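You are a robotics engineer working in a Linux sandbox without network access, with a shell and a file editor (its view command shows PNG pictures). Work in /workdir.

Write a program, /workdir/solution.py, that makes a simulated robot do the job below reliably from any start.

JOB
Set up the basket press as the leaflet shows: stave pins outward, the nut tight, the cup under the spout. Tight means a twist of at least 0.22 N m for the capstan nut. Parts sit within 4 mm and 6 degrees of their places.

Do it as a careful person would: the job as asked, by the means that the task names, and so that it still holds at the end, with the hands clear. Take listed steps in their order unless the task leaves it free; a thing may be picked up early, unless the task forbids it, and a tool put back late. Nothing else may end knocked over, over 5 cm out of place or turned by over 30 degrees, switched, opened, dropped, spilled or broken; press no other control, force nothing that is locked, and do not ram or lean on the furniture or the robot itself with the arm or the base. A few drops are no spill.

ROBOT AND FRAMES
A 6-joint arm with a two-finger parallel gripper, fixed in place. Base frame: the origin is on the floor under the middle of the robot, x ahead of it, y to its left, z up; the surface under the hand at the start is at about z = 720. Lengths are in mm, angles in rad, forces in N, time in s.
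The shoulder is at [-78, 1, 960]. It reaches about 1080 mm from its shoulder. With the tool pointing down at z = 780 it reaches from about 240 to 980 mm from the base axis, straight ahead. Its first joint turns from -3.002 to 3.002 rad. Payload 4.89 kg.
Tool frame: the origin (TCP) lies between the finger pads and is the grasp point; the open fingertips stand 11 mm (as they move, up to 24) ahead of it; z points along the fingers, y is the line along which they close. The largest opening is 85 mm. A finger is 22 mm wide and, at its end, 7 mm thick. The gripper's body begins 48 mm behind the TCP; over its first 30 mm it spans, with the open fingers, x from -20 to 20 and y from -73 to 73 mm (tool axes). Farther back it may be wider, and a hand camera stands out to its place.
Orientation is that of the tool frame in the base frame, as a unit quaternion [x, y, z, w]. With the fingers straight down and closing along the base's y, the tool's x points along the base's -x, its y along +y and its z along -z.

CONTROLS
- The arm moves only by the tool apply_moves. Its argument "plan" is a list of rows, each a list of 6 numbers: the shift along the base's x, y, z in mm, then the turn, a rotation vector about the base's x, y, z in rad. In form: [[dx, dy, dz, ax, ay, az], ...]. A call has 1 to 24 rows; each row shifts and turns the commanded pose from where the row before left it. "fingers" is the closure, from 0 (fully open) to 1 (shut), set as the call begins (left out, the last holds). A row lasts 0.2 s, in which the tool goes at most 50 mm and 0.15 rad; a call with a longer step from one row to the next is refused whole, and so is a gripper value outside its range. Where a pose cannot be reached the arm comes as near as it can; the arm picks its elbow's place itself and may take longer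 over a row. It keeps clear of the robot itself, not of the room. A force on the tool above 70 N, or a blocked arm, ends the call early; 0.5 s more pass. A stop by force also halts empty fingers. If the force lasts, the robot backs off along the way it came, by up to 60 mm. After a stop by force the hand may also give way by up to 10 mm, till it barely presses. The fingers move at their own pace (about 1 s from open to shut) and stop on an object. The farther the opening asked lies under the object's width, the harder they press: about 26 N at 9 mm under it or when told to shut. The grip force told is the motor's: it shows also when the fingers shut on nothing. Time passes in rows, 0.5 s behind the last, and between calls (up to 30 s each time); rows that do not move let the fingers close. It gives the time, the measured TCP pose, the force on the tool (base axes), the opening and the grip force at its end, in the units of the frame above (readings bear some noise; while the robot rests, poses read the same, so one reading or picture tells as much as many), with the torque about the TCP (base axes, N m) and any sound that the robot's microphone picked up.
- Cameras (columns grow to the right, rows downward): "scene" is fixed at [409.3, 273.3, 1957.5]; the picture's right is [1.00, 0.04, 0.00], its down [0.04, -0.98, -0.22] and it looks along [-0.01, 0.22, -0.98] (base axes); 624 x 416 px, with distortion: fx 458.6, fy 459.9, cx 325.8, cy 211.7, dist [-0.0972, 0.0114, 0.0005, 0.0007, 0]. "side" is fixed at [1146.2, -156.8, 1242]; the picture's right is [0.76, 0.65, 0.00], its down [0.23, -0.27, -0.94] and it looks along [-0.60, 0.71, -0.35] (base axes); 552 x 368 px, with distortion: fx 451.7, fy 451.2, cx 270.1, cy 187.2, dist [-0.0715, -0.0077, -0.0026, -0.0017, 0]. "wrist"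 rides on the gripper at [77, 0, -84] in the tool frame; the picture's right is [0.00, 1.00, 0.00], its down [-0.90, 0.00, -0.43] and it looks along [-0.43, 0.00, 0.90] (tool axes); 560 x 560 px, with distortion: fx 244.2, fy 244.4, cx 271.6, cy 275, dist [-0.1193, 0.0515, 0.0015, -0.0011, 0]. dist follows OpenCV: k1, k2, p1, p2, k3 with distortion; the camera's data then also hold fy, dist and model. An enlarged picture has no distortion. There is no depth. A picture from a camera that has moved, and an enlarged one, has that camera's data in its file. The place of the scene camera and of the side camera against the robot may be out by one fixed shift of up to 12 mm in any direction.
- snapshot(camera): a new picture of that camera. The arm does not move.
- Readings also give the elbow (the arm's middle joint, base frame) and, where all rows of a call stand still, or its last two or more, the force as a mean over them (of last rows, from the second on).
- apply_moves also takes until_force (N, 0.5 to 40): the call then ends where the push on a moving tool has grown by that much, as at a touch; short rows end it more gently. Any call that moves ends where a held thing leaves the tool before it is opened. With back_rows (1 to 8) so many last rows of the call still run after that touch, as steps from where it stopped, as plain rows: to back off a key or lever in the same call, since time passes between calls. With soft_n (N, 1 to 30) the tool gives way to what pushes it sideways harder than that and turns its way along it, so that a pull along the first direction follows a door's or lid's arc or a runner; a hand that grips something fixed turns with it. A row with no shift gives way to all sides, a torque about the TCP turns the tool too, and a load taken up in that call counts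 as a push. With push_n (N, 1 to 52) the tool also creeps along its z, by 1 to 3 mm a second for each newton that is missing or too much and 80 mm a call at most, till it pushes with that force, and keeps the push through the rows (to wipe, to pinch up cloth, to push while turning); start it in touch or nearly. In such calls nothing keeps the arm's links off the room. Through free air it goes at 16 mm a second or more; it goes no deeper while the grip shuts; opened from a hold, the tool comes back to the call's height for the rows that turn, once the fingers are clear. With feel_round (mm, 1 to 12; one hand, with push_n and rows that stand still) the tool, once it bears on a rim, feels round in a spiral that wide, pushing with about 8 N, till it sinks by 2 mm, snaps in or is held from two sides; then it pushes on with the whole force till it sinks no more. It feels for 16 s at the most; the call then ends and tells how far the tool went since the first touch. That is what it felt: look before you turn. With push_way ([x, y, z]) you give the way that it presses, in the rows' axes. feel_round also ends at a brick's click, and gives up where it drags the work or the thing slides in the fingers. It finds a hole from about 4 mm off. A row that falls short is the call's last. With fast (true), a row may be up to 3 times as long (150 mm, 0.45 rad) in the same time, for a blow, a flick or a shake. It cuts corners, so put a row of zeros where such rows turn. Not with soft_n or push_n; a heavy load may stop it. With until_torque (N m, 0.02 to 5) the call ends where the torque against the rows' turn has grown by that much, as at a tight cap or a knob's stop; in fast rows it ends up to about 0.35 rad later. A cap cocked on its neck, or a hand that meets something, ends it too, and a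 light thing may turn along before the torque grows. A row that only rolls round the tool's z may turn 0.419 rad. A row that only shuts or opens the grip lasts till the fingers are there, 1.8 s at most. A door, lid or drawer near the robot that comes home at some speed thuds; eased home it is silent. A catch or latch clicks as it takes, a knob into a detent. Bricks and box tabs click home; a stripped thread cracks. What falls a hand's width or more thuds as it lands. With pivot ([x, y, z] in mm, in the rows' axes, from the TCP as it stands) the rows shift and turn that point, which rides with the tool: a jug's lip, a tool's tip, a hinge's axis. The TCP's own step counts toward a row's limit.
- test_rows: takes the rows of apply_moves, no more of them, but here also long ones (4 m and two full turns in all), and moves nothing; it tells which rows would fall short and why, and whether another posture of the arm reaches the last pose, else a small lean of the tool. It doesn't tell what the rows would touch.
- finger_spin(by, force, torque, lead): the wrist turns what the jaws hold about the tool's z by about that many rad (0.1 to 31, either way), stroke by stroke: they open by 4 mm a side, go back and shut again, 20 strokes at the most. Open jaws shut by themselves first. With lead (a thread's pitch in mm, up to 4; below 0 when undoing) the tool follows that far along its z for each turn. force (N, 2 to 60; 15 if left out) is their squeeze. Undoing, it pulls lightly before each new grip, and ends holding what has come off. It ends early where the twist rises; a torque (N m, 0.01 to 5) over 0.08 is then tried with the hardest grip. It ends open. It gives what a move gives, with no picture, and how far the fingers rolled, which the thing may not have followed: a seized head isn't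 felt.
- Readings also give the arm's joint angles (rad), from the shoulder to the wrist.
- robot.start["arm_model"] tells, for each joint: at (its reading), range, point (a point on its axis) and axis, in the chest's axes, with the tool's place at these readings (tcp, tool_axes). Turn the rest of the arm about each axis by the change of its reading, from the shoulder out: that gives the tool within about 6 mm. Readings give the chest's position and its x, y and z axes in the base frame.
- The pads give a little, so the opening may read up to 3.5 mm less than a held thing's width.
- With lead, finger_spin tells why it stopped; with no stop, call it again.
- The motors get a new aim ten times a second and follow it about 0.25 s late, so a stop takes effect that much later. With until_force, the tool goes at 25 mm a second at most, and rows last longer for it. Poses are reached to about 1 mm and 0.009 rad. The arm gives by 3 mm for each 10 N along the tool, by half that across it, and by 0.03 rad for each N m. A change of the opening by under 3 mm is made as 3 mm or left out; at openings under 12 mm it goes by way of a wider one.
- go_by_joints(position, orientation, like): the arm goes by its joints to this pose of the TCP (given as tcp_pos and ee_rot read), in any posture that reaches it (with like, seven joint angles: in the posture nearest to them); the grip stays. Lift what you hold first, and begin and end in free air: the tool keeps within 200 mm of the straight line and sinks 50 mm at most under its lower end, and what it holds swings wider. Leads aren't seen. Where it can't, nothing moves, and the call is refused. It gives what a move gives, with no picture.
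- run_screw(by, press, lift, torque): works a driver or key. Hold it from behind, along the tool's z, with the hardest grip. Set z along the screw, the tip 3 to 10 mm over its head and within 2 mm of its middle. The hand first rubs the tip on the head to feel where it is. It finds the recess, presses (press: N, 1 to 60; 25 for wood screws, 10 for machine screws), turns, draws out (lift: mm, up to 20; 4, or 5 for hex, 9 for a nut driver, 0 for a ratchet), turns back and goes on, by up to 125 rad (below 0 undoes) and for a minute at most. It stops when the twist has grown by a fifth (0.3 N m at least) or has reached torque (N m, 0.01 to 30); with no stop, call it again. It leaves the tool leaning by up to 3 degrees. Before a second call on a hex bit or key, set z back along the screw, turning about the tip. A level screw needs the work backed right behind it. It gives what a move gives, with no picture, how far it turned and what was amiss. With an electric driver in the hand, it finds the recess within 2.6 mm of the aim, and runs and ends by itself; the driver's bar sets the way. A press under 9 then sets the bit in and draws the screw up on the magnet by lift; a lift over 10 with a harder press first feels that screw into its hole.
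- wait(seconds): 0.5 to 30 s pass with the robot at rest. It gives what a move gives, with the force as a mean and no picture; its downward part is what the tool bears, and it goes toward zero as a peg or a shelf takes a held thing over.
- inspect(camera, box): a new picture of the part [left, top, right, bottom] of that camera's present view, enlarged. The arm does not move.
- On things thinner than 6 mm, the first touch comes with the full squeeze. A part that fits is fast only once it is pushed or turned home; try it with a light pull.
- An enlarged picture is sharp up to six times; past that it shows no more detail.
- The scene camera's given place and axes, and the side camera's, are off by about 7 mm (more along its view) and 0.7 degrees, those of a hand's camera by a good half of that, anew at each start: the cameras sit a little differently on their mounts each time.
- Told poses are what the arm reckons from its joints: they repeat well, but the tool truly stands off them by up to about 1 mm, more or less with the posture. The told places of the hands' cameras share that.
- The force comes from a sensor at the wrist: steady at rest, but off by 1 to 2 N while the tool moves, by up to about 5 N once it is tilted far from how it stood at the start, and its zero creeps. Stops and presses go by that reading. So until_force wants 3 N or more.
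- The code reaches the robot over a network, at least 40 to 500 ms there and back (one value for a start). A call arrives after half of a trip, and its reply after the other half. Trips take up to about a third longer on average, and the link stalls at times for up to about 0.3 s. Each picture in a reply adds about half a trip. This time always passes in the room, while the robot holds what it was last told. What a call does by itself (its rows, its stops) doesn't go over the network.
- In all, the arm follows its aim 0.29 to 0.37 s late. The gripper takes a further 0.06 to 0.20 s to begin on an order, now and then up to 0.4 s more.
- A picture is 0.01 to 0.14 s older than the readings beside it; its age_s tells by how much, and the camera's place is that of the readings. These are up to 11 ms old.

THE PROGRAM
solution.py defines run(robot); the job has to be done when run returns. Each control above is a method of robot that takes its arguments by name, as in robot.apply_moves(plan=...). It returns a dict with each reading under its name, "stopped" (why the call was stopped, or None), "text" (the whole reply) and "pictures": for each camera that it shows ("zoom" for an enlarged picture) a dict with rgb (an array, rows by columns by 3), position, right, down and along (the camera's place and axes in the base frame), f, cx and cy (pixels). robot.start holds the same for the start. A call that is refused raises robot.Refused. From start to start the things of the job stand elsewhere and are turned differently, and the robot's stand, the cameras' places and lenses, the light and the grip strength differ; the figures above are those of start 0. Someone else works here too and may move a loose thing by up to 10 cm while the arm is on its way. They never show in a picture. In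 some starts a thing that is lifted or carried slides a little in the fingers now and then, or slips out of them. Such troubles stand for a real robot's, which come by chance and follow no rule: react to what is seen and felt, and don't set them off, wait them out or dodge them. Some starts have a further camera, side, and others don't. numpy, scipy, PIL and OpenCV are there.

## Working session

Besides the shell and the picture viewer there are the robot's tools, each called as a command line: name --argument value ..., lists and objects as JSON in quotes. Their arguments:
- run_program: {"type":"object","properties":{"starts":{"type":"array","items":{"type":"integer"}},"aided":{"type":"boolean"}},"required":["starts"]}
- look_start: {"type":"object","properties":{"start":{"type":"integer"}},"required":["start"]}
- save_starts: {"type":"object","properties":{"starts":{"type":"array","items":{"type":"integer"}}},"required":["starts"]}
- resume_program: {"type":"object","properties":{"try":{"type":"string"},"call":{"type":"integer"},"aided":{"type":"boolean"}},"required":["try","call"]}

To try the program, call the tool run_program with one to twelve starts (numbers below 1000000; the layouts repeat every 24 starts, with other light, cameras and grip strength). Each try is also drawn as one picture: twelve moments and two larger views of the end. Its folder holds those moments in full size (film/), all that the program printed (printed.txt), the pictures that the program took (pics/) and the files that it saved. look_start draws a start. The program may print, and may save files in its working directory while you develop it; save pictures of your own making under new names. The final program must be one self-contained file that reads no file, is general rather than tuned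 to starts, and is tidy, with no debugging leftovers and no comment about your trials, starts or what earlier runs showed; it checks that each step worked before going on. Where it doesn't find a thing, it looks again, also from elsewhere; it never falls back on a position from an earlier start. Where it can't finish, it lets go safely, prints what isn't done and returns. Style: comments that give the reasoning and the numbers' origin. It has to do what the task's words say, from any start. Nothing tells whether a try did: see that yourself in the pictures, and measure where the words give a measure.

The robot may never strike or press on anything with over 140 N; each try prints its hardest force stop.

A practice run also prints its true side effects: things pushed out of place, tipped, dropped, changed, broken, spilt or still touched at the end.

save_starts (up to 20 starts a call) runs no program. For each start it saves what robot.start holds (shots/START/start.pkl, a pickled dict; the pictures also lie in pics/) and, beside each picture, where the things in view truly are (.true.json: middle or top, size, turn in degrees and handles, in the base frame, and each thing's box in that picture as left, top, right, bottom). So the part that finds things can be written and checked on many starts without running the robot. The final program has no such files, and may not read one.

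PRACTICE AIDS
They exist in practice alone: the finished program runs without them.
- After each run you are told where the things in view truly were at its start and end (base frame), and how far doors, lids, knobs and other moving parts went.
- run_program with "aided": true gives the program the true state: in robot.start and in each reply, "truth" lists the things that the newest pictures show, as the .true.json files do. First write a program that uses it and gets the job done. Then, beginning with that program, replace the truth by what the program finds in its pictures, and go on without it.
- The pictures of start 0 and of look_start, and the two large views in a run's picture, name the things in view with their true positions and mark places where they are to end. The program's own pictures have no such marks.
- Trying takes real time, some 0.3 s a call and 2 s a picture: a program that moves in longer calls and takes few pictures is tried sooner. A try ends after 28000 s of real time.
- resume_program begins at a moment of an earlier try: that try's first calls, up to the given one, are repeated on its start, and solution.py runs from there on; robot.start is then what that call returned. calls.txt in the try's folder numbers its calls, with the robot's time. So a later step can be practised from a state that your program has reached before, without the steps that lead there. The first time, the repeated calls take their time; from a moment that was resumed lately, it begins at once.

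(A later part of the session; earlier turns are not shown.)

```bash
cd /workdir/dev/src; cat 00_head.py 10_geom.py 20_models.py
```

```text
"""Set up the basket press as the leaflet shows.

Order of work: pulp bags, staves, hoop, half plates, blocks, pressure disc, capstan nut, cup.

Every part is a known rigid shape, so it is found by laying the edges of its model on the wrist
camera's pictures. The press doubles as the target that calibrates that camera. Each part is
looked at before it is taken, in the hand, and once it is in place; a step that failed is redone.

Lengths are in mm, angles in rad, forces in N. A pose is a 4 x 4 matrix. The press frame has its
origin on the table under the spindle, x towards the spout and z up.
"""
import contextlib
import functools
import itertools

import cv2
import numpy as np
from scipy import sparse
from scipy.linalg import expm, logm
from scipy.sparse.csgraph import dijkstra
from scipy.spatial import ConvexHull, KDTree
from scipy.spatial.transform import Rotation

TABLE = 720.0  # height of the table top, from the task
X, Y, Z = np.eye(3)
UP = Z
DEG = np.pi / 180


class Trouble(Exception):
    """A step went wrong; it can be redone after another look."""


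class OutOfReach(Trouble):
    """The arm stopped short of a pose without touching anything."""


class GiveUp(Exception):
    """The job can't be finished."""


# ---------------------------------------------------------------------------------- geometry

def turn(vector):
    return Rotation.from_rotvec(vector).as_matrix()


def turn_between(start, end):
    """Rotation vector, in the outer frame, that takes one pose's axes to another's."""
    return Rotation.from_matrix(end[:3, :3] @ start[:3, :3].T).as_rotvec()


def pose(place=(0, 0, 0), axes=np.eye(3)):
    result = np.zeros(np.broadcast_shapes(np.shape(place)[:-1], np.shape(axes)[:-2]) + (4, 4))
    result[..., :3, :3], result[..., :3, 3], result[..., 3, 3] = axes, place, 1
    return result


def level(x=0.0, y=0.0, z=0.0, yaw=0.0):
    return pose((x, y, z), turn(UP * yaw))


def shifted(frame, by):
    return pose(frame[..., :3, 3] + by, frame[..., :3, :3])


def inverse(frame):
    return pose(-frame[:3, :3].T @ frame[:3, 3], frame[:3, :3].T)


def carry(frame, points):
    """Points given in a frame, or in each of a list of frames, expressed outside it."""
    place = frame[:3, 3] if frame.ndim == 2 else frame[:, None, :3, 3]
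    return np.asarray(points, float) @ frame[..., :3, :3].swapaxes(-1, -2) + place


def yaw_of(frame):
    return np.arctan2(frame[1, 0], frame[0, 0])


def tilt_of(frame):
    """Angle between a part's z and straight up."""
    return np.arccos(np.clip(frame[..., 2, 2], -1, 1))


def lean_of(tcp):
    """Angle between the fingers and straight down."""
    return np.pi - tilt_of(tcp)


def wrap(angle, period=2 * np.pi):
    return (angle + period / 2) % period - period / 2


def length(vectors):
    return np.linalg.norm(vectors, axis=-1)


def unit(vectors):
    return vectors / (length(vectors)[..., None] + 1e-12)


def facing_down(way):
    """The least turn that points a way straight down."""
    return Rotation.align_vectors([-UP], [way])[0].as_matrix()


def thinned(points, spacing):
    """One of the points for each cube of that size."""
    return points[np.unique(np.floor(points / spacing), axis=0, return_index=True)[1]]


def lathe(profile, sides=32, frame=None, tube=False):
    """A solid turned about z from (radius, z) pairs; a tube's profile closes on itself."""
    angles = np.arange(sides) * 2 * np.pi / sides
    rings = np.array([np.c_[r * np.cos(angles), r * np.sin(angles), np.full(sides, z)] for r, z in profile])
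    return (rings if frame is None else carry(frame, rings)), tube


def box(x0, x1, y0, y1, z0, z1, frame=None):
    rings = np.array([[(x0, y0, z), (x1, y0, z), (x1, y1, z), (x0, y1, z)] for z in (z0, z1)], float)
    return (rings if frame is None else carry(frame, rings)), False


def half_round(profile, chord):
    """A turned solid, cut off flat at y = chord."""
    rings = []
    for r, z in profile:
        angles = np.linspace(np.arcsin(chord / r), np.pi - np.arcsin(chord / r), 13)
        rings.append(np.c_[r * np.cos(angles), r * np.sin(angles), np.full(13, z)])
    return np.array(rings), False


class Shape:
    """Surface made of solids (stacks of rings): triangles, points on its edges and on its faces."""

    def __init__(self, solids, spacing=3.0, middle=None):
        self.solids, triangles, edges = solids, [], []
        for rings, tube in solids:
            count, sides, _ = rings.shape
            corners = rings.reshape(-1, 3)
            faces = [[k * sides + i, k * sides + (i + 1) % sides,
                      (k + 1) % count * sides + (i + 1) % sides, (k + 1) % count * sides + i]
                     for k in range(count if tube else count - 1) for i in range(sides)]
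            if not tube:
                faces += [list(range(sides))[::-1], list(range((count - 1) * sides, count * sides))]
            normals = {}
            for face in faces:
                outline = corners[face]
                normal = unit(np.cross(outline, np.roll(outline, -1, 0)).sum(0))
                triangles += [outline[[0, i, i + 1]] for i in range(1, len(face) - 1)]
                for ends in zip(face, face[1:] + face[:1]):
                    normals.setdefault(tuple(sorted(ends)), []).append(normal)
            edges += [(corners[a], corners[b], *pair) for (a, b), pair in normals.items()]
        self.triangles = np.array(triangles)
        corners = self.triangles.reshape(-1, 3)
        self.middle = (corners.min(0) + corners.max(0)) / 2 if middle is None else np.array(middle, float)
        self.radius = length(corners - self.middle).max()
        self.hull = corners[ConvexHull(corners).vertices]
        self._sample_edges(np.array(edges), spacing)
        self._sample_faces()

    def fine(self):
        """The same shape with its edge points closer together, for close-ups."""
        return Shape(self.solids, 1.0, self.middle)

    def _sample_edges(self, edges, spacing):
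        spans = edges[:, 1] - edges[:, 0]
        counts = np.maximum(1, np.round(length(spans) / spacing)).astype(int)
        which = np.repeat(np.arange(len(edges)), counts)
        along = np.concatenate([(np.arange(n) + 0.5) / n for n in counts])
        self.edge = edges[which, 0] + spans[which] * along[:, None]
        self.tangent = unit(spans[which])
        self.beside = edges[which, 2:]  # normals of the two faces that meet there
        self.crease = (self.beside[:, 0] * self.beside[:, 1]).sum(1) < 0.8  # bent by over 37 degrees

    def _sample_faces(self):
        a, b, c = self.triangles.transpose(1, 0, 2)
        normals = np.cross(b - a, c - a)
        area = np.cumsum(length(normals) / 2)
        which = np.searchsorted(area, np.arange(8.0, area[-1], 16.0))  # a point for each 4 x 4 mm
        # Steps by the plastic number's inverse powers spread points evenly over a square.
        mix = np.outer(np.arange(len(which)), [0.7549, 0.5698]) % 1
        mix = np.where(mix.sum(1, keepdims=True) > 1, 1 - mix, mix)
        self.face = a[which] + mix[:, :1] * (b - a)[which] + mix[:, 1:] * (c - a)[which]
        self.normal = unit(normals[which])
        self.cloud = np.r_[self.face, self.edge[self.crease]]
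        self.arms = np.sqrt(self.face.var(0).sum() - self.face.var(0))  # how far out its points lie from each axis


def hidden(points, eye, triangles):
    """Which points a triangle hides from the eye (the Moeller-Trumbore test, all against all)."""
    if not len(triangles) or not len(points):
        return np.zeros(len(points), bool)
    rays = (points - eye).astype(np.float32)
    first, second = triangles[:, 1] - triangles[:, 0], triangles[:, 2] - triangles[:, 0]
    offset = eye - triangles[:, 0]
    facing = (np.cross(first, second) * offset).sum(1) > 0
    first, second, offset = (v[facing].astype(np.float32) for v in (first, second, offset))
    across = np.cross(offset, first)
    scale = rays @ np.cross(second, first).T
    u, v = rays @ np.cross(second, offset).T, rays @ across.T
    return ((u >= 0) & (v >= 0) & (u + v <= scale) & ((second * across).sum(1) < 0.999 * scale)).any(1)


# ------------------------------------------------------------------------------------ shapes
# All sizes were measured by fitting these models to enlarged pictures of the real things.
# Heights count from the table, or from a part's underside.

BOARD_TOP = 12.0
TRAY_FLOOR = 72.0  # the staves stand on it
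STEEL_FLOOR = 90.0  # the bags lie on it; the pockets' walls end at the same height
SPINDLE_TOP = 235.0
RING_X = 132.7  # middle of the brass ring that marks the cup's place
POCKETS = (18 + 36 * np.arange(10)) * DEG
POCKET_RADIUS = 67.1  # midway between the steel floor's edge (61.6) and a pocket's back (72.8)

ALONG_X = pose(axes=turn([0, np.pi / 2, 0]))
ALONG_Y = pose(axes=turn([-np.pi / 2, 0, 0]))

PRESS = Shape([
    box(-105, 179.5, -99.7, 99.7, 0, BOARD_TOP),
    lathe([(27.6, BOARD_TOP), (30.5, BOARD_TOP), (30.5, 13.1), (27.6, 13.1)], 32, level(RING_X), tube=True),
    lathe([(30, 60), (92.5, 69), (97.2, 88.6), (96.2, 88.6), (91.2, 72.4), (30, 72.4)], 48, tube=True),
    lathe([(61.5, 73), (61.5, 89.6), (60.7, 90.4)], 48),
    box(-53, 53, -5.3, 5.3, 89, 98),
    lathe([(6, 98), (6, SPINDLE_TOP - 5.2), (4.1, SPINDLE_TOP)], 16),
    box(92, 120.2, -15.5, 15.5, 69, 73),
    box(94, 120.2, 13.5, 15.5, 73, 84.3),
    box(94, 120.2, -15.5, -13.5, 73, 84.3),
    *[box(72.8, 76.4, -19.3, 19.3, 72.4, 90.3, level(yaw=a)) for a in POCKETS]], 5.0, (0, 0, STEEL_FLOOR))

STAVE = [(np.array([[(-16.8, -5, z), (16.8, -5, z), (16.8, y, z), (-16.8, y, z)]
                    for y, z in ((5, 0), (5, 92.7), (2, 98))], float), False),  # tapered at the top
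         lathe([(3.5, 5), (3.5, 12)], 10, level(z=68.7) @ ALONG_Y)]
HOOP = [lathe([(78.3, 0), (78.3, 18), (75.8, 18), (75.8, 0)], 48, tube=True),
        box(78.3, 101.5, -6.8, 6.8, 0, 18), box(-101.5, -78.3, -6.8, 6.8, 0, 18)]
NUT_ARM = [(4.9, 16), (4.9, 42), (7.9, 45), (7.9, 53), (5.4, 56)]

SHAPES = {
    # Bag and half plate have their origin on the spindle's axis, as they lie in the press.
    "bag": Shape([half_round([(51, 0), (57.5, 10), (57.5, 39), (56.5, 46.8)], 9.3)]),
    # The pin is on the stave's +y side.
    "stave": Shape(STAVE, middle=(0, 0, 49)),
    "hoop": Shape(HOOP, 4.0),
    "plate": Shape([half_round([(58.4, 0), (58.4, 12.1)], 8.3), box(-39.7, 39.7, 20.4, 35.9, 12.1, 28.1)]),
    "block": Shape([box(-44.9, 44.9, -12.9, 12.9, 0, 30.2)]),
    "disc": Shape([lathe([(30, 0), (30, 7), (15.5, 9), (15.5, 18.5), (14, 20), (6.9, 20), (6.9, 0)], tube=True)]),
    "nut": Shape([lathe([(16, 0), (16, 25), (14, 27), (6.3, 27), (6.3, 0)], tube=True),
                  *[lathe(NUT_ARM, 16, level(z=17, yaw=a) @ ALONG_X) for a in (0, np.pi)]], 2.5),
    "cup": Shape([lathe([(23.1, 0), (24.1, 1.3), (27.7, 40.7), (27.7, 42.2), (24.6, 42.2), (21, 4), (1, 4), (1, 0)],
                        tube=True)]),
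    # These two are only kept clear of. The leaflet leans back by 27 degrees.
    "rack": Shape([box(-98, 98, -30.7, 30.7, 0, 18.5)], 5.0),
    "leaflet": Shape([box(-212, 212, 0, 1, 0, 300, pose(axes=turn([-27 * DEG, 0, 0])))], 8.0),
}
PIN, STAVE_BODY, LUGS = Shape(STAVE[1:], 1.5), Shape(STAVE[:1]), Shape(HOOP[1:], 2.0)
COUNTS = {"leaflet": 1, "rack": 2, "hoop": 1, "plate": 2, "bag": 2, "block": 2, "disc": 1, "cup": 1, "nut": 1,
          "stave": 10}

ROUND = [turn(UP * a)[:, 0] for a in np.arange(0, 180, 15) * DEG]
# The ways, in a part's frame, that point down when it rests on the table other than upright.
RESTS = {"bag": [-Y], "stave": [-Y, X, -X, (0, 1, -0.102)], "hoop": [], "plate": [-Y, Z], "block": [Y, -Y],
         "disc": [Z], "nut": [Y, -Y, Z],
         "cup": [Z, *(side * way - 0.088 * Z for way in ROUND[::2] for side in (-1, 1))]}

# Colours as log(R / B) and log(R B / G G), less the table's own, which cancels the camera's cast:
# the middle of each kind's range in these two measures, then half the range's width.
# The hoop has no colour of its own: it mirrors what is round it.
TINTS = {"stave": (1.12, -0.07, 0.30, 0.15), "bag": (0.53, -0.06, 0.14, 0.08), "plate": (0.73, -0.06, 0.20, 0.09),
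         "block": (0.76, 0.11, 0.32, 0.10), "rack": (0.79, 0.14, 0.25, 0.08),
         "disc": (0.24, 0.08, 0.14, 0.10), "cup": (0.36, 0.0, 0.15, 0.08), "nut": (1.15, -0.32, 0.55, 0.22),
         "leaflet": (0.36, 0.03, 0.15, 0.10), "pin": (1.1, -0.5, 0.7, 0.3), "table": (0.0, 0.0, 0.10, 0.08)}

# The bench that the press is screwed to, in the press frame: least and greatest x, then y.
# Walls rise behind it and at its -x end, and the corner at the other end is kept for a jug.
BENCH = (-700.0, 700.0, -235.0, 480.0)
JUG_CORNER = (510.0, 330.0, 260.0)  # x and y beyond which, and z under which, the hand doesn't go


# -------------------------------------------------------------------------------------- hand

CAMERA = pose((77, 0, -84), np.array([[0, 1, 0], [-0.9028, 0, -0.4299], [-0.4299, 0, 0.9028]]).T)
FULL_GAP = 85.0


def tip_reach(gap):
    """How far the fingertips stand ahead of the TCP: they swing on links 57 mm long."""
    return 10.5 + 57.15 * (np.sqrt(1 - (gap / 114.3 - 0.086) ** 2) - 0.752)


class Hand:
    """The gripper at one opening, as convex pieces in the tool frame (measured from side views)."""

    def __init__(self, gap):
        half, tip = gap / 2, tip_reach(gap)
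        elbow = np.array([63.5 + 8 * gap / FULL_GAP, -62 - 32 * gap / FULL_GAP])
        outlines = [  # half width in x, and outline in (y, z), of one finger's pieces
            (11, [(half, tip), (half + 7, tip), (half + 7, tip - 38), (half, tip - 38)]),
            (8.5, [(half + 7, tip - 6), (half + 13.5, tip - 6), (half + 13.5, tip - 38), (half + 7, tip - 38)]),
            (14, [(half + 8, tip - 37), (half + 29, tip - 41), (half + 33, tip - 47),
                  elbow, elbow - (4, 11), (30, -92)]),
            (19.5, [(half, tip - 39), (half + 14, tip - 39), (22, -85), (5, -80)])]
        pieces = [np.array([(x, side * y, z) for y, z in outline for x in (-width, width)])
                  for side in (-1, 1) for width, outline in outlines]
        palm = ((8, 22, -48), (20, 27, -54), (20, 42, -75), (20, 42, -92))
        pieces += [np.array([(a * x, b * y, z) for x, y, z in palm for a in (-1, 1) for b in (-1, 1)])]
        pieces += [solid[0].reshape(-1, 3) for solid in (
            lathe([(41, -92), (41, -180)], 8), lathe([(50, -180), (50, -290)], 8),
            box(-55, -30, -18, 18, -119, -79),  # connector
            box(-15, 15, -15, 15, -29, -2, CAMERA), box(35, 72, -6, 6, -128, -103))]  # camera and its bracket
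        self.corners = np.concatenate(pieces)
        self.hull = self.corners[ConvexHull(self.corners).vertices]
        self.planes, triangles = [], []
        for piece in pieces:
            hull = ConvexHull(piece)
            self.planes.append(np.unique(hull.equations.round(4), axis=0))
            for face, plane in zip(piece[hull.simplices], hull.equations):
                outward = np.cross(face[1] - face[0], face[2] - face[0]) @ plane[:3] > 0
                triangles.append(face if outward else face[::-1])
        self.triangles = np.array(triangles)

    def skin(self):
        """Points about 10 mm apart on the hand's surface."""
        mix = np.array([(a, b, 12 - a - b) for a in range(13) for b in range(13 - a)]) / 12
        return np.r_[self.corners, thinned((mix @ self.triangles).reshape(-1, 3), 12.0)]

    def distance(self, points):
        """Least distance of points (tool frame) from the hand, never too great; below 0 inside it."""
        if not len(points):
            return np.inf
        return min((points @ planes[:, :3].T + planes[:, 3]).max(1).min() for planes in self.planes)


@functools.lru_cache(maxsize=None)
def hand_at(gap):
    return Hand(gap)
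```

```bash
cd /workdir/dev/src; sed -n 1,345p 60_job.py
```

```text
# ----------------------------------------------------------------------------------- the job

SAFE = TABLE + 275  # nothing on the bench is higher: the leaflet's top is at 268, the spindle's at 235
# The least likeness of a thing that is taken for found. A bag's edges are soft and its shape varies.
SURE = dict.fromkeys(COUNTS, 0.45) | {"bag": 0.33, "rack": 0.3, "leaflet": 0.3}
# The points of the bench that a survey looks at, to and fro.
TILES = [(x, y, 0) for y, way in ((-150, 1), (30, -1), (210, 1)) for x in np.arange(-540, 540, 175)[::way]]
PITCH = 1.75  # the spindle is an M12
TIGHT = 0.32  # N m: the task's 0.22, with room for the thread's drag (0.04) and the sensor's noise


def viewpoint(point, distance, heading=0.0):
    """A tool pose whose camera looks at a point about as steeply as the arm's reach allows."""
    for tilt, swing in sorted(itertools.product(range(-15, 46, 5), (0, -45, 45, -90, 90, -135, 135)),
                              key=lambda option: abs(option[0]) + abs(option[1]) / 10):
        axes = tool_axes(wrap(bearing(point) + heading + swing * DEG), tilt * DEG)
        sight = axes @ (-0.1, 0, 0.995)  # the middle of the picture's upper half, which the fingers leave free
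        tcp = pose(point - distance * sight - axes @ CAMERA[:3, 3], axes)
        tcp[2, 3] = max(tcp[2, 3], SAFE + 30)
        if reachable(tcp):
            return tcp
    return within_reach(tcp)


def side_view(point, azimuth, bench):
    """A tool pose whose camera looks at a point from one side, 30 degrees off the vertical if the arm can."""
    for slant, spin in itertools.product(np.array([30, 20, 10, 0]) * DEG, np.array([0, 60, -60, 120, -120]) * DEG):
        yaw = azimuth + np.pi + spin
        eye = point + 330 * (turn(UP * azimuth) @ (np.sin(slant), 0, np.cos(slant)))
        for tilt in np.array([10, 25, 40]) * DEG:
            axes = tool_axes(yaw, tilt)
            tcp = pose(eye - axes @ CAMERA[:3, 3], axes)
            tcp[2, 3] = max(tcp[2, 3], SAFE + 30)
            x, y, z = carry(inverse(tcp @ CAMERA), point)
            if reachable(tcp) and abs(x) < 0.5 * z and -0.7 * z < y < -0.2 * z and bench.room(tcp, FULL_GAP, []) > 5:
                return tcp
    return viewpoint(point, 400)


class Job:
    def __init__(self, robot):
        self.robot, self.arm = robot, Arm(robot)
        self.eyes = Eyes(self.arm)
        self.bench = None
        self.load, self.grip = None, None  # the thing in the hand
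        # Its pose in the tool frame: as it was taken, as it is reckoned now, and as the camera shows it.
        self.taken, self.held, self.seen = None, None, None
        self.doubts = []  # places where things may no longer be as they were seen
        self.aim = None  # the tool pose of the grip or entry that is being tried
        self.seeds = itertools.count()
        self.stuck = -1  # counts the times that a part couldn't be taken
        self.tight = False

    # ---- moving

    def check(self, stopped):
        """Take in how a move ended."""
        if self.load:
            self.load.frame = self.arm.tcp @ self.held
            if abs(self.arm.gap - self.grip.width) > 4 or "left the tool" in (stopped or ""):
                thing, self.load = self.load, None
                self.forget(thing)
                raise Trouble(f"the {thing.kind} has left the fingers")
        if stopped:
            self.doubts.append(self.arm.tcp[:3, 3])
            raise Trouble("the hand met something on its way")

    def travel(self, goal, gap=None):
        """Up, over everything, and down to a pose."""
        points = hand_at(0).corners
        if self.load:
            points = np.r_[points, carry(self.held, self.load.shape.hull)]
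        under = max(-(points @ end[2, :3]).min() for end in (self.arm.tcp, goal))
        self.check(self.arm.follow(arc(self.arm.tcp, goal, SAFE + under), gap))

    def look_from(self, tcp, point, reach):
        """A picture of a place, taken as near to a pose as the arm gets."""
        with contextlib.suppress(OutOfReach):
            self.travel(tcp, FULL_GAP)
        return self.eyes.look(point, reach)

    def approach(self, goal):
        """Move gently to a pose; a touch counts as arriving if it comes in the last 2 mm."""
        stopped = self.arm.move(goal, until_force=5)
        self.check(stopped if length(self.arm.tcp[:3, 3] - goal[:3, 3]) > 2 else None)

    def retreat(self):
        """Take the open hand off a part, and up."""
        with contextlib.suppress(OutOfReach):
            self.check(self.arm.move(shifted(self.arm.tcp, 30 * way_in(self.arm.tcp)), 6))
            self.shift(70 * UP, 30)

    # ---- finding things

    def find_press(self):
        """Find the press in the scene picture; if the arm hides it there, from another stance."""
        start = self.arm.tcp
        for swing in (0, 0.5, -0.5):
            with contextlib.suppress(Trouble):
                if swing:  # gently, as the walls aren't known yet
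                    stance = level(*SHOULDER) @ level(yaw=swing) @ level(*-SHOULDER) @ start
                    self.arm.follow(arc(self.arm.tcp, stance, stance[2, 3]), until_force=8)
                place, redness = spot_tray(View(self.robot.snapshot(camera="scene")["pictures"]["scene"]))
                if redness > 0.15 and self.measure_press(place):
                    return
        raise GiveUp("the press isn't found")

    def measure_press(self, place):
        """Calibrate the wrist camera on the press, from four sides; False if it isn't at that place."""
        heading, views, frames = bearing(place), [], []
        stances = ((2.3, 70, -60, 410), (0.8, 130, 60, 390), (-0.8, 0, -60, 420), (-2.3, 70, 60, 400))
        for spin, ahead, side, height in stances:
            axes = tool_axes(heading + spin)
            eye = place + turn(UP * (heading + spin)) @ (-ahead, side, height)
            view = self.look_from(within_reach(pose(eye - axes @ CAMERA[:3, 3], axes)), place + 70 * UP, 165)
            place, redness = spot_tray(view)
            if redness < 0.15:
                return False
            if frames:
                frame = level(*place, yaw_of(frames[-1]))
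            else:
                frame = sweep(PRESS, level(*place), [view], 4, 2, np.arange(0, 360, 3) * DEG)
            frame = sweep(PRESS, frame, [view], 6, 1.5, (-0.03, 0, 0.03))
            frames.append(refine(PRESS, frame, [view], spread=(20, 20, 8, 1e-6, 1e-6, 0.1)))
            views.append(view)
        press, mount, _ = calibrate(views, frames)
        if edge_support(PRESS, press, views)[0] < 0.45:
            return False
        self.bench, self.eyes.mount = Bench(press), mount
        return True

    def survey_bench(self):
        """Take pictures of the whole bench, and add the missing things that stand on it."""
        press = self.bench.press
        views = [self.look_from(viewpoint(point, 440), point, 250) for point in carry(press, TILES)]
        if not any(self.eyes.blue):
            # The table's blue is the bluest half of what the bench shows.
            grid = carry(press, [(x, y, 0) for x in np.arange(*BENCH[:2], 15) for y in np.arange(BENCH[2], 200, 15)])
            hues = np.concatenate([View.read(v.hue, v.project(grid)[v.inside(v.project(grid))]) for v in views])
            self.eyes.blue = np.median(hues[hues[:, 0] < np.percentile(hues[:, 0], 60)], 0)
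            views = [v.tinted(self.eyes.blue) for v in views]
        top = TopView(views, press, (BENCH[0] + 20, BENCH[1] - 20, BENCH[2] - 10, BENCH[3] - 60))
        for kind in COUNTS:
            if self.bench.missing(kind):
                self.detect(top, kind)
        return views

    def views_round(self, point, reach):
        """Pictures of a place from six sides and from above."""
        sides = [side_view(point, bearing(point) + a, self.bench) for a in np.arange(30, 360, 60) * DEG]
        return [self.look_from(tcp, point, reach) for tcp in [*sides, viewpoint(point, 380)]]

    def detect(self, top, kind):
        """Add the missing things of a kind that the views show standing on the table."""
        shape = SHAPES[kind]
        rest = pose(-shape.middle * (1, 1, 0))
        yaws = {"rack": [0], "leaflet": np.arange(-14, 15), "disc": [0], "cup": [0]}.get(kind)
        step = np.clip(250 / shape.radius, 3, 10)
        yaws = np.arange(0, 360 if kind in ("bag", "plate", "stave") else 180, step) if yaws is None else yaws
        found, turns = [], np.array([-0.5, 0, 0.5]) * step * DEG
        for _, frame in top.candidates(kind, rest, np.array(yaws) * DEG, COUNTS[kind] + 3):
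            if self.bench.vacant(carry(frame, shape.middle)):
                found.append(fit(kind, frame, top.views, self.bench.solids(), 3.0, turns))
        for frame, score in sorted(found, key=lambda f: -f[1]):
            thing = Thing(kind, frame)
            if self.bench.missing(kind) and score > SURE[kind] and self.bench.vacant(thing.middle):
                if sunk(shape, frame, [(PRESS, self.bench.press)]) < 4:  # the press's board is of the blocks' wood
                    self.bench.things.append(thing)

    def locate(self, thing, allowance=0.0):
        """Measure a level thing from where the hand is; False if it isn't there."""
        view = self.eyes.look_at(thing.shape, thing.frame, 20)
        frame, score = fit(thing.kind, thing.frame, [view], self.bench.solids(thing), 4.0, np.array([-4, 0, 4]) * DEG)
        if score + allowance < SURE[thing.kind]:
            return False
        thing.frame = frame
        return True

    def forget(self, thing):
        self.bench.things.remove(thing)
        self.doubts.append(thing.middle)

    def review(self, point):
        """Check the things round a point against new pictures, then seek there whatever is missing."""
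        bench, point = self.bench, point * (1, 1, 0) + (TABLE + 30) * UP
        views = self.views_round(point, 170)
        doubted = self.take_stock(views, point)
        found = {}
        for _ in range(sum(map(bench.missing, ORDER))):
            for kind in ORDER:
                if bench.missing(kind) and kind not in found:
                    places = [bench.press @ slot for slot in bench.open_slots(kind)[::len(slots(kind)[0])]]
                    places = [frame for frame in places if length((frame[:3, 3] - point)[:2]) < 210]
                    found[kind] = seek(kind, views, bench.solids(), point, 190, next(self.seeds), places)
            kind = max(found, key=lambda k: found[k][1] - SURE[k], default=None)
            if kind is None or found[kind][1] < SURE[kind]:
                break
            thing = Thing(kind, found.pop(kind)[0])
            thing.slot = next((slot for slot in bench.open_slots(kind) if bench.sits_in(thing, slot)), None)
            bench.things.append(thing)
            # What was found near it, or not at all, may show better now that it is known.
            found = {k: (frame, score) for k, (frame, score) in found.items() if score > SURE[k]
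                     and length(carry(frame, SHAPES[k].middle) - thing.middle) > thing.shape.radius + SHAPES[k].radius}
        # A thing that shows poorly, but nowhere else, is still where it was.
        for score, thing in doubted:
            if score > 0.15 and bench.missing(thing.kind) and bench.vacant(thing.middle):
                bench.things.append(thing)

    def take_stock(self, views, point):
        """Measure the things round a point anew. Those that don't show as they should are struck
        off and returned, with their likeness. What lies under a later layer of the press can't move."""
        bench, doubted = self.bench, []
        layer = max([ORDER.index(t.kind) for t in bench.things if t.slot is not None and t.kind != "cup"], default=0)
        for thing in bench.things:
            if thing.kind not in ORDER[0 if thing.slot is None else layer:] or length((thing.middle - point)[:2]) > 210:
                continue
            others = bench.solids(thing)
            if edge_support(thing.shape, thing.frame, views, others)[1] > 0.6 * thing.shape.crease.sum():
                frame = refine(thing.shape, thing.frame, views, others, (2, 2, 0.3, 0.005, 0.005, 0.05))
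                score = likeness(thing.kind, frame, views, others)
                if score < SURE[thing.kind] - (0.05 if thing.slot is None else 0.15):
                    doubted.append((score, thing))
                elif thing.standing:
                    thing.frame = level(*frame[:2, 3], TABLE, yaw_of(frame))
                else:
                    thing.frame = frame
                    if thing.slot is not None and not bench.sits_in(thing, thing.slot, 3.5, 5 * DEG):
                        thing.slot = None
        bench.things = [t for t in bench.things if all(t is not other for _, other in doubted)]
        return sorted(doubted, key=lambda entry: -entry[0])

    def search(self, kind):
        """Look the whole bench over for a missing part, then closely at the likeliest places."""
        views, sightings = self.survey_bench(), []
        for point in carry(self.bench.press, TILES) if self.bench.missing(kind) else []:
            near = sorted((v for v in views if v.inside(v.project(point), 20)), key=lambda v: length(v.eye - point))[:5]
            sightings.append(seek(kind, near, self.bench.solids(), point, 120, next(self.seeds)))
        places = [carry(frame, SHAPES[kind].middle) for frame, _ in sorted(sightings, key=lambda entry: -entry[1])]
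        for place in [*places[:3], self.bench.press[:3, 3]]:
            if self.bench.missing(kind):
                self.review(place)

    # ---- handling

    def pads(self):
        """Frame between the pads, with z along the closing line."""
        return self.arm.tcp @ pose((0, 0, tip_reach(self.arm.gap) - 10), np.c_[Z, X, Y])

    def sag(self):
        """How far the hoop has swung down about the lug that it is held by; under 8 degrees count as none.
        A weak grip can't hold it level, so it is left to hang till its far side rests on something."""
        swing = turn_between(self.held, self.taken) @ Y
        return swing if self.load.kind == "hoop" and self.grip.fits and abs(swing) > 8 * DEG else 0.0

    def resting(self, share=1.0):
        """The held part's pose in the tool frame, with its sag (or a share of that) undone."""
        if self.sag():
            return expm(share * logm(self.taken @ inverse(self.held))).real @ self.held  # along the arc of its swing
        if self.load.kind == "hoop" and length(turn_between(self.taken, self.held)) < 2.5 * DEG:
            # The camera sees only half the ring, and may misplace it by 3 mm. It can only have sunk.
            return shifted(self.taken, (self.held - self.taken)[2, 3] * Z)
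        return self.held

    def carry_to(self, frame, step=45.0, **options):
        """Move the held part straight to a pose."""
        self.check(self.arm.move(frame @ inverse(self.resting()), step, **options))

    def shift(self, by, step=45.0, **options):
        self.check(self.arm.move(within_reach(shifted(self.arm.tcp, by)), step, **options))

    def draw_out(self):
        """A held part that is under the tray or the spout has to come out sideways before it can rise."""
        points = carry(inverse(self.bench.press) @ self.arm.tcp @ self.held, self.load.shape.cloud)
        away, points = unit(points.mean(0) * (1, 1, 0)), points[points[:, 2] < 60]
        for distance in range(0, 100, 5):
            x, y, _ = (points + distance * away).T
            if not ((np.hypot(x, y) < 102) | (np.abs(y) < 20) & (x > 0) & (x < 125)).any():
                break
        if distance:
            self.shift(distance * self.bench.press[:3, :3] @ away, until_force=5)

    def carry_over(self, frame):
        """Carry the held part across the bench, to over a pose."""
        self.draw_out()
        tcp, goal, shape = self.arm.tcp, frame @ inverse(self.resting()), self.load.shape
        part = carry(self.held, np.r_[shape.hull, thinned(shape.cloud, 8.0)])
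        swings = self.load.kind == "hoop"
        if swings:  # it counts as a full disc, or it would dip over the spindle, and may swing down by 15 degrees
            inner = [(x, y, 0) for x in range(-70, 71, 10) for y in range(-70, 71, 10) if np.hypot(x, y) < 76]
            part = np.r_[part, carry(self.held, inner)]
            part -= np.outer(np.sin(15 * DEG) * length(part), tcp[2, :3])
        way = Terrain(self.bench, self.load).route(tcp, goal, part, hand_at(round(self.arm.gap)).skin)
        if way is None:
            self.travel(goal)
            return

        def guarded(at):
            """Over the press, the hoop goes slowly and stops at a touch."""
            return swings and length((carry(at, part) - self.bench.press[:3, 3])[:, :2]).min() < 110

        for slowly, stretch in itertools.groupby(line(tcp, way[0], 20) + way[:1] + paced(way, 25), guarded):
            self.check(self.arm.follow(stretch, **({"until_force": 6} if slowly else {})))

    def abandon(self, thing, grip, reason):
        """Give up a grip before the part is lifted."""
        self.arm.grasp(max(grip.wide, self.arm.gap + 8))
        self.forget(thing)
        self.retreat()
        raise Trouble(f"the {thing.kind} {reason}")

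    def pick(self, thing, grip):
        goal = self.aim = thing.frame @ grip.local
        upright, others = tilt_of(thing.frame) < 1 * DEG, self.bench.solids(thing)
        self.travel(shifted(goal, 50 * way_in(goal) + (LIFT - 50) * UP), grip.wide)
        if upright:
            planned = thing.frame
            if not self.locate(thing):
                self.forget(thing)
                raise Trouble(f"the {thing.kind} isn't where it was")
            goal = thing.frame @ grip.local
            if length(turn_between(planned, thing.frame)) > 0.3 or self.bench.room(goal, grip.wide, others) < 0.5:
                raise Trouble(f"the {thing.kind} needs another grip")
        self.check(self.arm.move(shifted(goal, 50 * way_in(goal) + (LIFT - 60) * UP)))
        far, near = (shifted(goal, back * way_in(goal)) for back in (50, 8))
        self.check(self.arm.follow(line(self.arm.tcp, far) + [near], until_force=5))
        self.approach(goal)
        self.arm.grasp(0)
        if abs(self.arm.gap - grip.width) > 3:
            self.abandon(thing, grip, "isn't between the fingers as planned")
        # The pads centre the part and square it up; along them it stays where it was seen.
        pads, meant = self.pads(), self.arm.tcp @ inverse(grip.local)
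        off = inverse(pads) @ thing.frame @ inverse(meant) @ pads
        start = pads @ level(*off[:2, 3], 0, yaw_of(off)) @ inverse(pads) @ meant
        view = self.eyes.look_at(thing.shape, start, 20)
        seen = refine(thing.shape.fine, start, [view], others, TAKEN, 1.5, pads)
        if upright and edge_support(thing.shape.fine, seen, [view], others)[0] < SURE[thing.kind] - 0.17:
            self.abandon(thing, grip, "has moved since it was seen")
        self.load, self.grip = thing, grip
        self.taken = self.held = inverse(self.arm.tcp) @ start
        self.seen = inverse(self.arm.tcp) @ seen
        on_table = thing.standing
        self.carry_to(shifted(start, 8 * UP), 4)
        if thing.kind == "hoop" and grip.fits and on_table:
            # If it is going to sag, it should do so here and not over the staves. 170 mm let it hang at 50 degrees.
            for rise in (40, 130):
```

```bash
cd /workdir/dev/src; sed -n 346,700p 60_job.py
```

```text
                self.shift(rise * UP, 15)
                self.check_load()
                if not self.sag():
                    break
        self.aim = None

    def check_load(self):
        """See how the part sits in the fingers now. One picture tells a slide far better than a
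        pose, so it is held against the one taken as the fingers closed. False if it doesn't show."""
        shape, tcp, pads = self.load.shape.fine, self.arm.tcp, self.pads()
        view, others = self.eyes.look_at(shape, tcp @ self.seen, 20), self.bench.solids(self.load)
        before = refine(shape, tcp @ self.seen, [view], others, SIDEWAYS, 1.5, pads)
        now = slid(shape, before, view, pads, others)
        if edge_support(shape, before if now is None else now, [view], others)[0] < 0.3:
            view = self.eyes.look(pads[:3, 3], 1.5 * shape.radius)
            guesses = [before if now is None else now, swung(self.load.shape, before, view, pads, others)]
            supports = [edge_support(shape, guess, [view], others)[0] for guess in guesses]
            now = guesses[1] if supports[1] > max(0.4, supports[0] + 0.2) else now
        if now is not None:
            self.held = inverse(tcp) @ now @ inverse(before) @ tcp @ self.held
        now = before if now is None else now
        # Across the pads the picture is the better guide.
        off = inverse(pads) @ tcp @ self.held @ inverse(now) @ pads
        self.held = inverse(tcp) @ pads @ level(*off[:2, 3], 0, yaw_of(off)) @ inverse(pads) @ now
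        self.seen = inverse(tcp) @ now
        return edge_support(shape, now, [view], others)[0] > SURE[self.load.kind] - 0.17

    def local_press(self):
        """The press as it shows from here, which takes out the arm's error in this posture."""
        press, view = self.bench.press, self.eyes.look(self.bench.press[:3, 3] + 80 * UP, 110)
        others = self.bench.solids(self.load)[1:] + [(self.load.shape, self.arm.tcp @ self.held)]
        seen = refine(PRESS, press, [view], others, (0.7, 0.7, 0.3, 1e-6, 1e-6, 0.001), 1.5)
        return seen if length(seen[:3, 3] - press[:3, 3]) < 1.5 else press

    def lower(self, goal, depth=5.0):
        """Lower the part until it bears on something, at most to a depth under the goal;
        returns how far above the goal it is then."""
        tcp = goal @ inverse(self.resting())
        stopped = self.arm.move(shifted(tcp, -depth * UP), 2.0, until_force=4)
        self.check(stopped if "left the tool" in (stopped or "") else None)
        return self.arm.tcp[2, 3] - tcp[2, 3]

    def let_go(self, gap):
        self.arm.grasp(max(gap, self.arm.gap + 4))
        self.load = None
        self.retreat()

    def set_down(self, goal):
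        """Set the held part on the table. One that is turned over for that is looked at from all sides."""
        thing = self.load
        simple = tilt_of(goal) < 1 * DEG and tilt_of(self.arm.tcp @ self.resting()) < 25 * DEG
        self.carry_over(shifted(goal, 20 * UP))
        self.check_load()
        if self.sag():
            self.carry_to(shifted(goal, 20 * UP), until_force=10)
        self.lower(goal, -18)  # a part that has swung in the fingers may touch down as early as this
        self.lower(goal, 8 if tilt_of(goal) < 1 * DEG else 1)
        self.let_go(self.grip.slack)
        thing.frame = goal
        if not (simple and self.locate(thing)):
            self.forget(thing)

    def drag(self, thing):
        """Draw a thing that the fingers can't get round into the clear, with their tips on it."""
        plan = plan_drag(self.bench, thing)
        if plan:
            tcp, shift = plan
            self.aim = tcp
            self.travel(shifted(tcp, LIFT * UP), 0)
            self.check(self.arm.move(shifted(tcp, 50 * UP)))
            self.check(self.arm.move(shifted(tcp, 6 * UP), until_force=5))
            thing.frame = shifted(thing.frame, shift / 2)
            self.forget(thing)
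            touched = self.arm.move(shifted(tcp, -10 * UP), 2.0, until_force=4)
            count = int(length(shift) / 4) + 1
            options = {"push_n": 6, "push_way": [0, 0, -1]} if touched else {"until_force": 10}
            self.arm.rows([STILL] * 5 + [[*shift / count, 0, 0, 0]] * count, **options)
            self.retreat()
            self.bench.failures.append(tcp)  # if the thing hasn't moved, the next try is a different one
            self.aim = None
        return bool(plan)

    def hook(self, goal):
        """Set a sagging hoop's low side on the pins behind the staves, and swing its lug down about that."""
        outward = -np.sign(self.grip.local[0, 3]) * goal[:3, 0]
        edge = 75.8 * outward @ goal[:3, :3]  # of the ring's inside, across from the hand
        axes = (goal @ inverse(self.resting()))[:3, :3]

        def tcp_for(beyond, over, share=0.0):
            place = carry(goal, edge) + beyond * outward + over * UP
            return pose(place - axes @ carry(self.resting(share), edge), axes)

        # It comes down 6 mm beyond the staves, to midway between their tops and their pins. Drawn back
        # 2 mm more than it takes, it leans on them, and so can't miss the pins.
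        start = tcp_for(6, 13)
        way = [shifted(start, max(0, self.arm.tcp[2, 3] - start[2, 3]) * UP), start, tcp_for(-2, 13)]
        # As it levels, it is eased off the staves again; the last 6 mm are left to be felt.
        way += [tcp_for(2 * (share - 1), 6 * share, share) for share in np.linspace(0, 1, 8)]
        for tcp in way:
            self.check(self.arm.move(tcp, until_force=10))
        self.held, self.seen = self.resting(), self.resting() @ inverse(self.held) @ self.seen
        self.lower(goal)

    def insert(self, slot):
        """Bring the held part to its place and seat it there."""
        thing, goal = self.load, self.bench.press @ slot
        outward, height, mouth, home, pokes = ENTRIES[thing.kind]
        off = thing.middle - carry(goal, thing.shape.middle)
        if length(off) > 20 or length(turn_between(thing.frame, goal)) > 10 * DEG:
            gate = gate_of(self.bench, thing.kind, goal)
            self.carry_over(gate)
            shows = self.check_load()
            tcp = goal @ inverse(self.resting())
            room = self.bench.room(tcp, self.grip.width, self.bench.solids(thing))
            if not shows or strain(tcp) == np.inf or room < 0.3:
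                raise Trouble(f"the {thing.kind} has slid too far in the fingers")
            if self.sag():
                self.hook(goal)
                return
            self.carry_to(gate, until_force=4)
            if outward:
                self.carry_to(shifted(goal, height * UP), until_force=4)
        elif off[2] < mouth - 5:  # it is in its opening already, only askew
            self.carry_to(shifted(goal, off[2] * UP), until_force=15)
            if self.lower(goal) < home:
                return
        self.carry_to(shifted(goal, (mouth + 7) * UP), until_force=4)
        self.check_load()
        goal, rim = self.local_press() @ slot, mouth
        self.aim = goal @ inverse(self.resting())
        for poke in pokes:
            aim = goal @ pose((*poke, 0))
            self.carry_to(shifted(aim, (rim + 5) * UP), until_force=6)
            rest = self.lower(aim, -rim - 2.5)
            if rest < rim + 3.5 or not self.arm.reply["stopped"]:
                rest = self.lower(aim)
            if rest < home:
                return
            rim = max(mouth, rest)
            self.shift(4 * UP)
        raise Trouble(f"the {thing.kind} doesn't go down into its place")

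    def place(self, slot):
        thing = self.load
        self.insert(slot)
        self.let_go(self.grip.slack + (8 if thing.kind == "cup" else 0))  # the cup widens towards its rim
        on_thread = level(*thing.frame[:3, 3], yaw_of(thing.frame))
        thing.frame = on_thread if thing.kind == "nut" else self.bench.press @ slot
        # It was felt to go home, so a poorer likeness will do.
        if not self.locate(thing, 0.1) or not self.bench.sits_in(thing, slot):
            self.forget(thing)
            raise Trouble(f"the {thing.kind} isn't seen in its place")
        thing.slot, self.aim = slot, None

    def screw(self):
        """Run the nut down and tighten it. The fingers take its hub between its arms, so each
        new grip begins with a look."""
        nut = next(t for t in self.bench.things if t.kind == "nut")
        arm, seat, opening = self.arm, self.bench.press @ nut.slot, 44
        if length((arm.tcp[:3, 3] - seat[:3, 3])[:2]) > 30 or lean_of(arm.tcp) > 5 * DEG:
            self.travel(within_reach(pose(seat[:3, 3] + 80 * UP, tool_axes(bearing(seat[:3, 3])))), opening)
        for _ in range(20):  # 10 mm of thread take 12 strokes of half a turn
            view, others = self.eyes.look_at(nut.shape, nut.frame, 25), self.bench.solids(nut)
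            frame = level(*seat[:2, 3], nut.frame[2, 3])
            frame = sweep(nut.shape, frame, [view], 0, 1, np.arange(0, 180, 3) * DEG, others)
            nut.frame = refine(nut.shape, frame, [view], others, (0.5, 0.5, 5, 1e-6, 1e-6, 0.3))
            if likeness("nut", nut.frame, [view], others) < 0.3:
                self.forget(nut)
                raise Trouble("the nut isn't seen on the spindle")
            # The pads sit firmest a sixteenth of a turn clockwise from square to the arms, where the hub
            # is narrowest. Should they slip from there, they come up against the arms and drive those.
            place = (*seat[:2, 3], nut.frame[2, 3] + 11 + tip_reach(30))
            tcps = pose(place, tool_axes(yaw_of(nut.frame) + np.array([-22.5, 157.5]) * DEG))
            tcp = tcps[np.argmin(np.where(reachable(tcps), joints(tcps)[2], np.inf))]
            self.check(arm.follow(arc(arm.tcp, shifted(tcp, 30 * UP), 0), opening))
            self.check(arm.move(shifted(tcp, 5 * UP), until_force=5))
            self.approach(tcp)
            tight = self.stroke(nut, 0.2 if nut.frame[2, 3] - seat[2, 3] > 2.5 else 0.08)
            arm.grasp(opening)
            self.shift(40 * UP, 10)
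            if tight:
                if nut.frame[2, 3] - seat[2, 3] > 4:
                    raise GiveUp("the nut binds before it reaches the disc")
                self.tight = True
                return
        raise GiveUp("the nut doesn't get tight")

    def twist(self):
        """The torque about the vertical, as the mean of four readings; one alone is off by 0.02 N m."""
        return np.mean([self.arm.note(self.robot.wait(seconds=0.5))["torque"][2] for _ in range(4)])

    def stroke(self, nut, pace):
        """Grip the nut and turn it clockwise as far as the wrist goes, by pace in each row; True once it is tight."""
        arm, zero, careful = self.arm, self.twist(), 0
        arm.grasp(0)
        for _ in range(70):
            roll = joints(arm.tcp)[2]
            if roll > ROLL_LIMIT - 0.13:
                break
            # A stop takes effect 0.3 s late, and leaves no twist to read. So after one, the nut is
            # turned in steps of 0.04 rad, which add 0.05 N m each once it bears on the disc.
            count, step, options = (2, 0.02, {}) if careful else (22, pace, {"until_torque": 0.13})
            step = min(step, (ROLL_LIMIT - 0.1 - roll) / count)
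            stopped = arm.rows([[0, 0, -PITCH * step / (2 * np.pi), 0, 0, -step]] * count + [STILL] * 2, **options)
            careful = 20 if stopped else max(0, careful - 1)
            nut.frame = shifted(nut.frame, -PITCH * (joints(arm.tcp)[2] - roll) / (2 * np.pi) * UP)
            if arm.torque[2] - zero > TIGHT - 0.03 and self.twist() - zero > TIGHT:
                return True
        return False

    # ---- the steps

    def move_aside(self, thing, goals=None):
        plan = plan_aside(self.bench, thing, goals)
        if plan:
            self.pick(thing, plan[0])
            self.set_down(plan[1])
            self.bench.failures.append(plan[1] @ plan[0].local)  # if it has to be moved again, then to another place
        return bool(plan)

    def transfer(self, things, goals):
        plan = things and plan_transfer(self.bench, things, goals)
        if plan:
            self.pick(*plan[:2])
            self.place(inverse(self.bench.press) @ plan[2])
        return bool(plan)

    def advance(self, kind):
        """Put one part of a kind in its place, or make that easier."""
        bench = self.bench
        things, goals = bench.loose(kind), [bench.press @ slot for slot in bench.open_slots(kind)]
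        # What has fallen into the press comes out first, from the top down; then what has fallen elsewhere.
        fallen = [t for t in bench.loose() if bench.astray(t) or t.kind == kind and not t.standing]
        for thing in sorted(fallen, key=lambda t: -t.middle[2]):
            if thing.kind == kind and tilt_of(thing.frame) < 25 * DEG and self.transfer([thing], goals):
                return
            if self.move_aside(thing, goals if thing.kind == kind else None):
                return
            if bench.astray(thing) and self.drag(thing):
                return
        standing = [t for t in things if t.standing]
        if self.transfer(standing, goals) or any(self.move_aside(thing, goals) for thing in standing):
            return
        # It can't be taken as it lies: draw it into the clear, or clear away a neighbour.
        apart = {t: length(t.middle - things[0].middle) - t.shape.radius for t in bench.loose() if t is not things[0]}
        neighbours = [t for t in sorted(apart, key=apart.get) if apart[t] < 90]
        ways = [functools.partial(self.drag, things[0])]
        ways += [functools.partial(self.move_aside, t) for t in neighbours[:2]]
        self.stuck += 1  # each time, another way comes first
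        if not any(ways[(self.stuck + k) % len(ways)]() for k in range(len(ways))):
            self.doubts.append(things[0].middle)
            raise Trouble(f"no way is found to take the {kind}")

    def recover(self):
        """Get the hand empty and clear, and look at whatever may have been upset."""
        if self.load:
            self.shift(6 * UP, 3)
            self.check_load()
            held = Grip(self.load.shape, inverse(self.resting()), self.grip.width, 0, False, 8)
            plan = plan_aside(self.bench, self.load, held=held)
            if not plan:
                raise GiveUp(f"no place is found to set the {self.load.kind} down")
            self.set_down(plan[1])
        while self.doubts:
            point = self.doubts.pop()
            self.doubts = [p for p in self.doubts if length((p - point)[:2]) > 80]
            self.review(point)

    def finished(self):
        """Look the press over from all sides; False if the cup has to be set again."""
        bench = self.bench
        views = self.views_round(bench.press[:3, 3] + 120 * UP, 170)
        for thing in bench.things:
            if thing.kind in ("stave", "hoop", "block", "cup"):  # the rest is hidden, or held by the spindle
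                others = bench.solids(thing)
                # What went in later may have pushed it from where it was seen, most likely home.
                fits = [refine(thing.shape, frame, views, others, (2, 2, 2, 0.02, 0.02, 0.05))
                        for frame in (thing.frame, bench.press @ thing.slot)]
                scores = [likeness(thing.kind, frame, views, others) for frame in fits]
                thing.frame = fits[np.argmax(scores)]
                if not bench.sits_in(thing, thing.slot, 4, 6 * DEG) or max(scores) < 0.15:
                    if thing.kind != "cup":
                        raise GiveUp(f"a {thing.kind} is off its place under the tight nut")
                    self.forget(thing)
                    return False
        return True

    def work(self):
        """Take the leaflet's steps in their order, each as often as it needs."""
        self.find_press()
        self.survey_bench()
        self.carry_on()

    def carry_on(self):
        searches, most, idle = 0, 0, 0
        while idle < 30:  # a fallen part takes up to four steps: out of the press, on its side, upright, into place
            seated = sum(t.slot is not None for t in self.bench.things)
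            most, idle = max(most, seated), 0 if seated > most else idle + 1
            try:
                self.recover()
                lost = next((kind for kind in ORDER if self.bench.missing(kind)), None)
                kind = next((kind for kind in ORDER if self.bench.open_slots(kind)), None)
                if lost:
                    searches += 1
                    if searches > 6:
                        raise GiveUp(f"a {lost} isn't found")
                    self.search(lost)
                elif kind in ("cup", None) and not self.tight:
                    self.screw()
                elif kind:
                    self.advance(kind)
                elif self.finished():
                    return
            except Trouble as trouble:
                print(f"Trying again: {trouble}.")
                if self.aim is not None:
                    self.bench.failures.append(self.aim)
                self.aim = None
        raise GiveUp("too many steps have failed")

    def stand_clear(self):
        """Lower whatever is in the hand till it bears on something, let go, and rise."""
        arm = self.arm
        if self.load:
            with contextlib.suppress(OutOfReach):
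                arm.move(shifted(arm.tcp, (TABLE - arm.tcp[2, 3]) * UP), 5, until_force=4)
            arm.grasp(self.grip.slack)
        with contextlib.suppress(OutOfReach):
            arm.move(shifted(arm.tcp, 30 * way_in(arm.tcp)), 6)
            arm.move(within_reach(shifted(arm.tcp, max(0, SAFE + 60 - arm.tcp[2, 3]) * UP)), 30)

    def left_to_do(self):
        kinds = [kind for kind in ORDER if not self.bench or self.bench.open_slots(kind)]
        steps = [f"place the {kind}" + "s" * (COUNTS[kind] > 1) for kind in kinds]
        return steps + ["tighten the nut"] * (not self.tight)


def run(robot):
    job = Job(robot)
    try:
        job.work()
        print("The press is set up.")
    except Exception as reason:  # whatever ends the work, the hand must let go and stand clear
        job.stand_clear()
        print(f"Stopped: {reason}. Not done: {', '.join(job.left_to_do()) or 'to put that right'}.")
```

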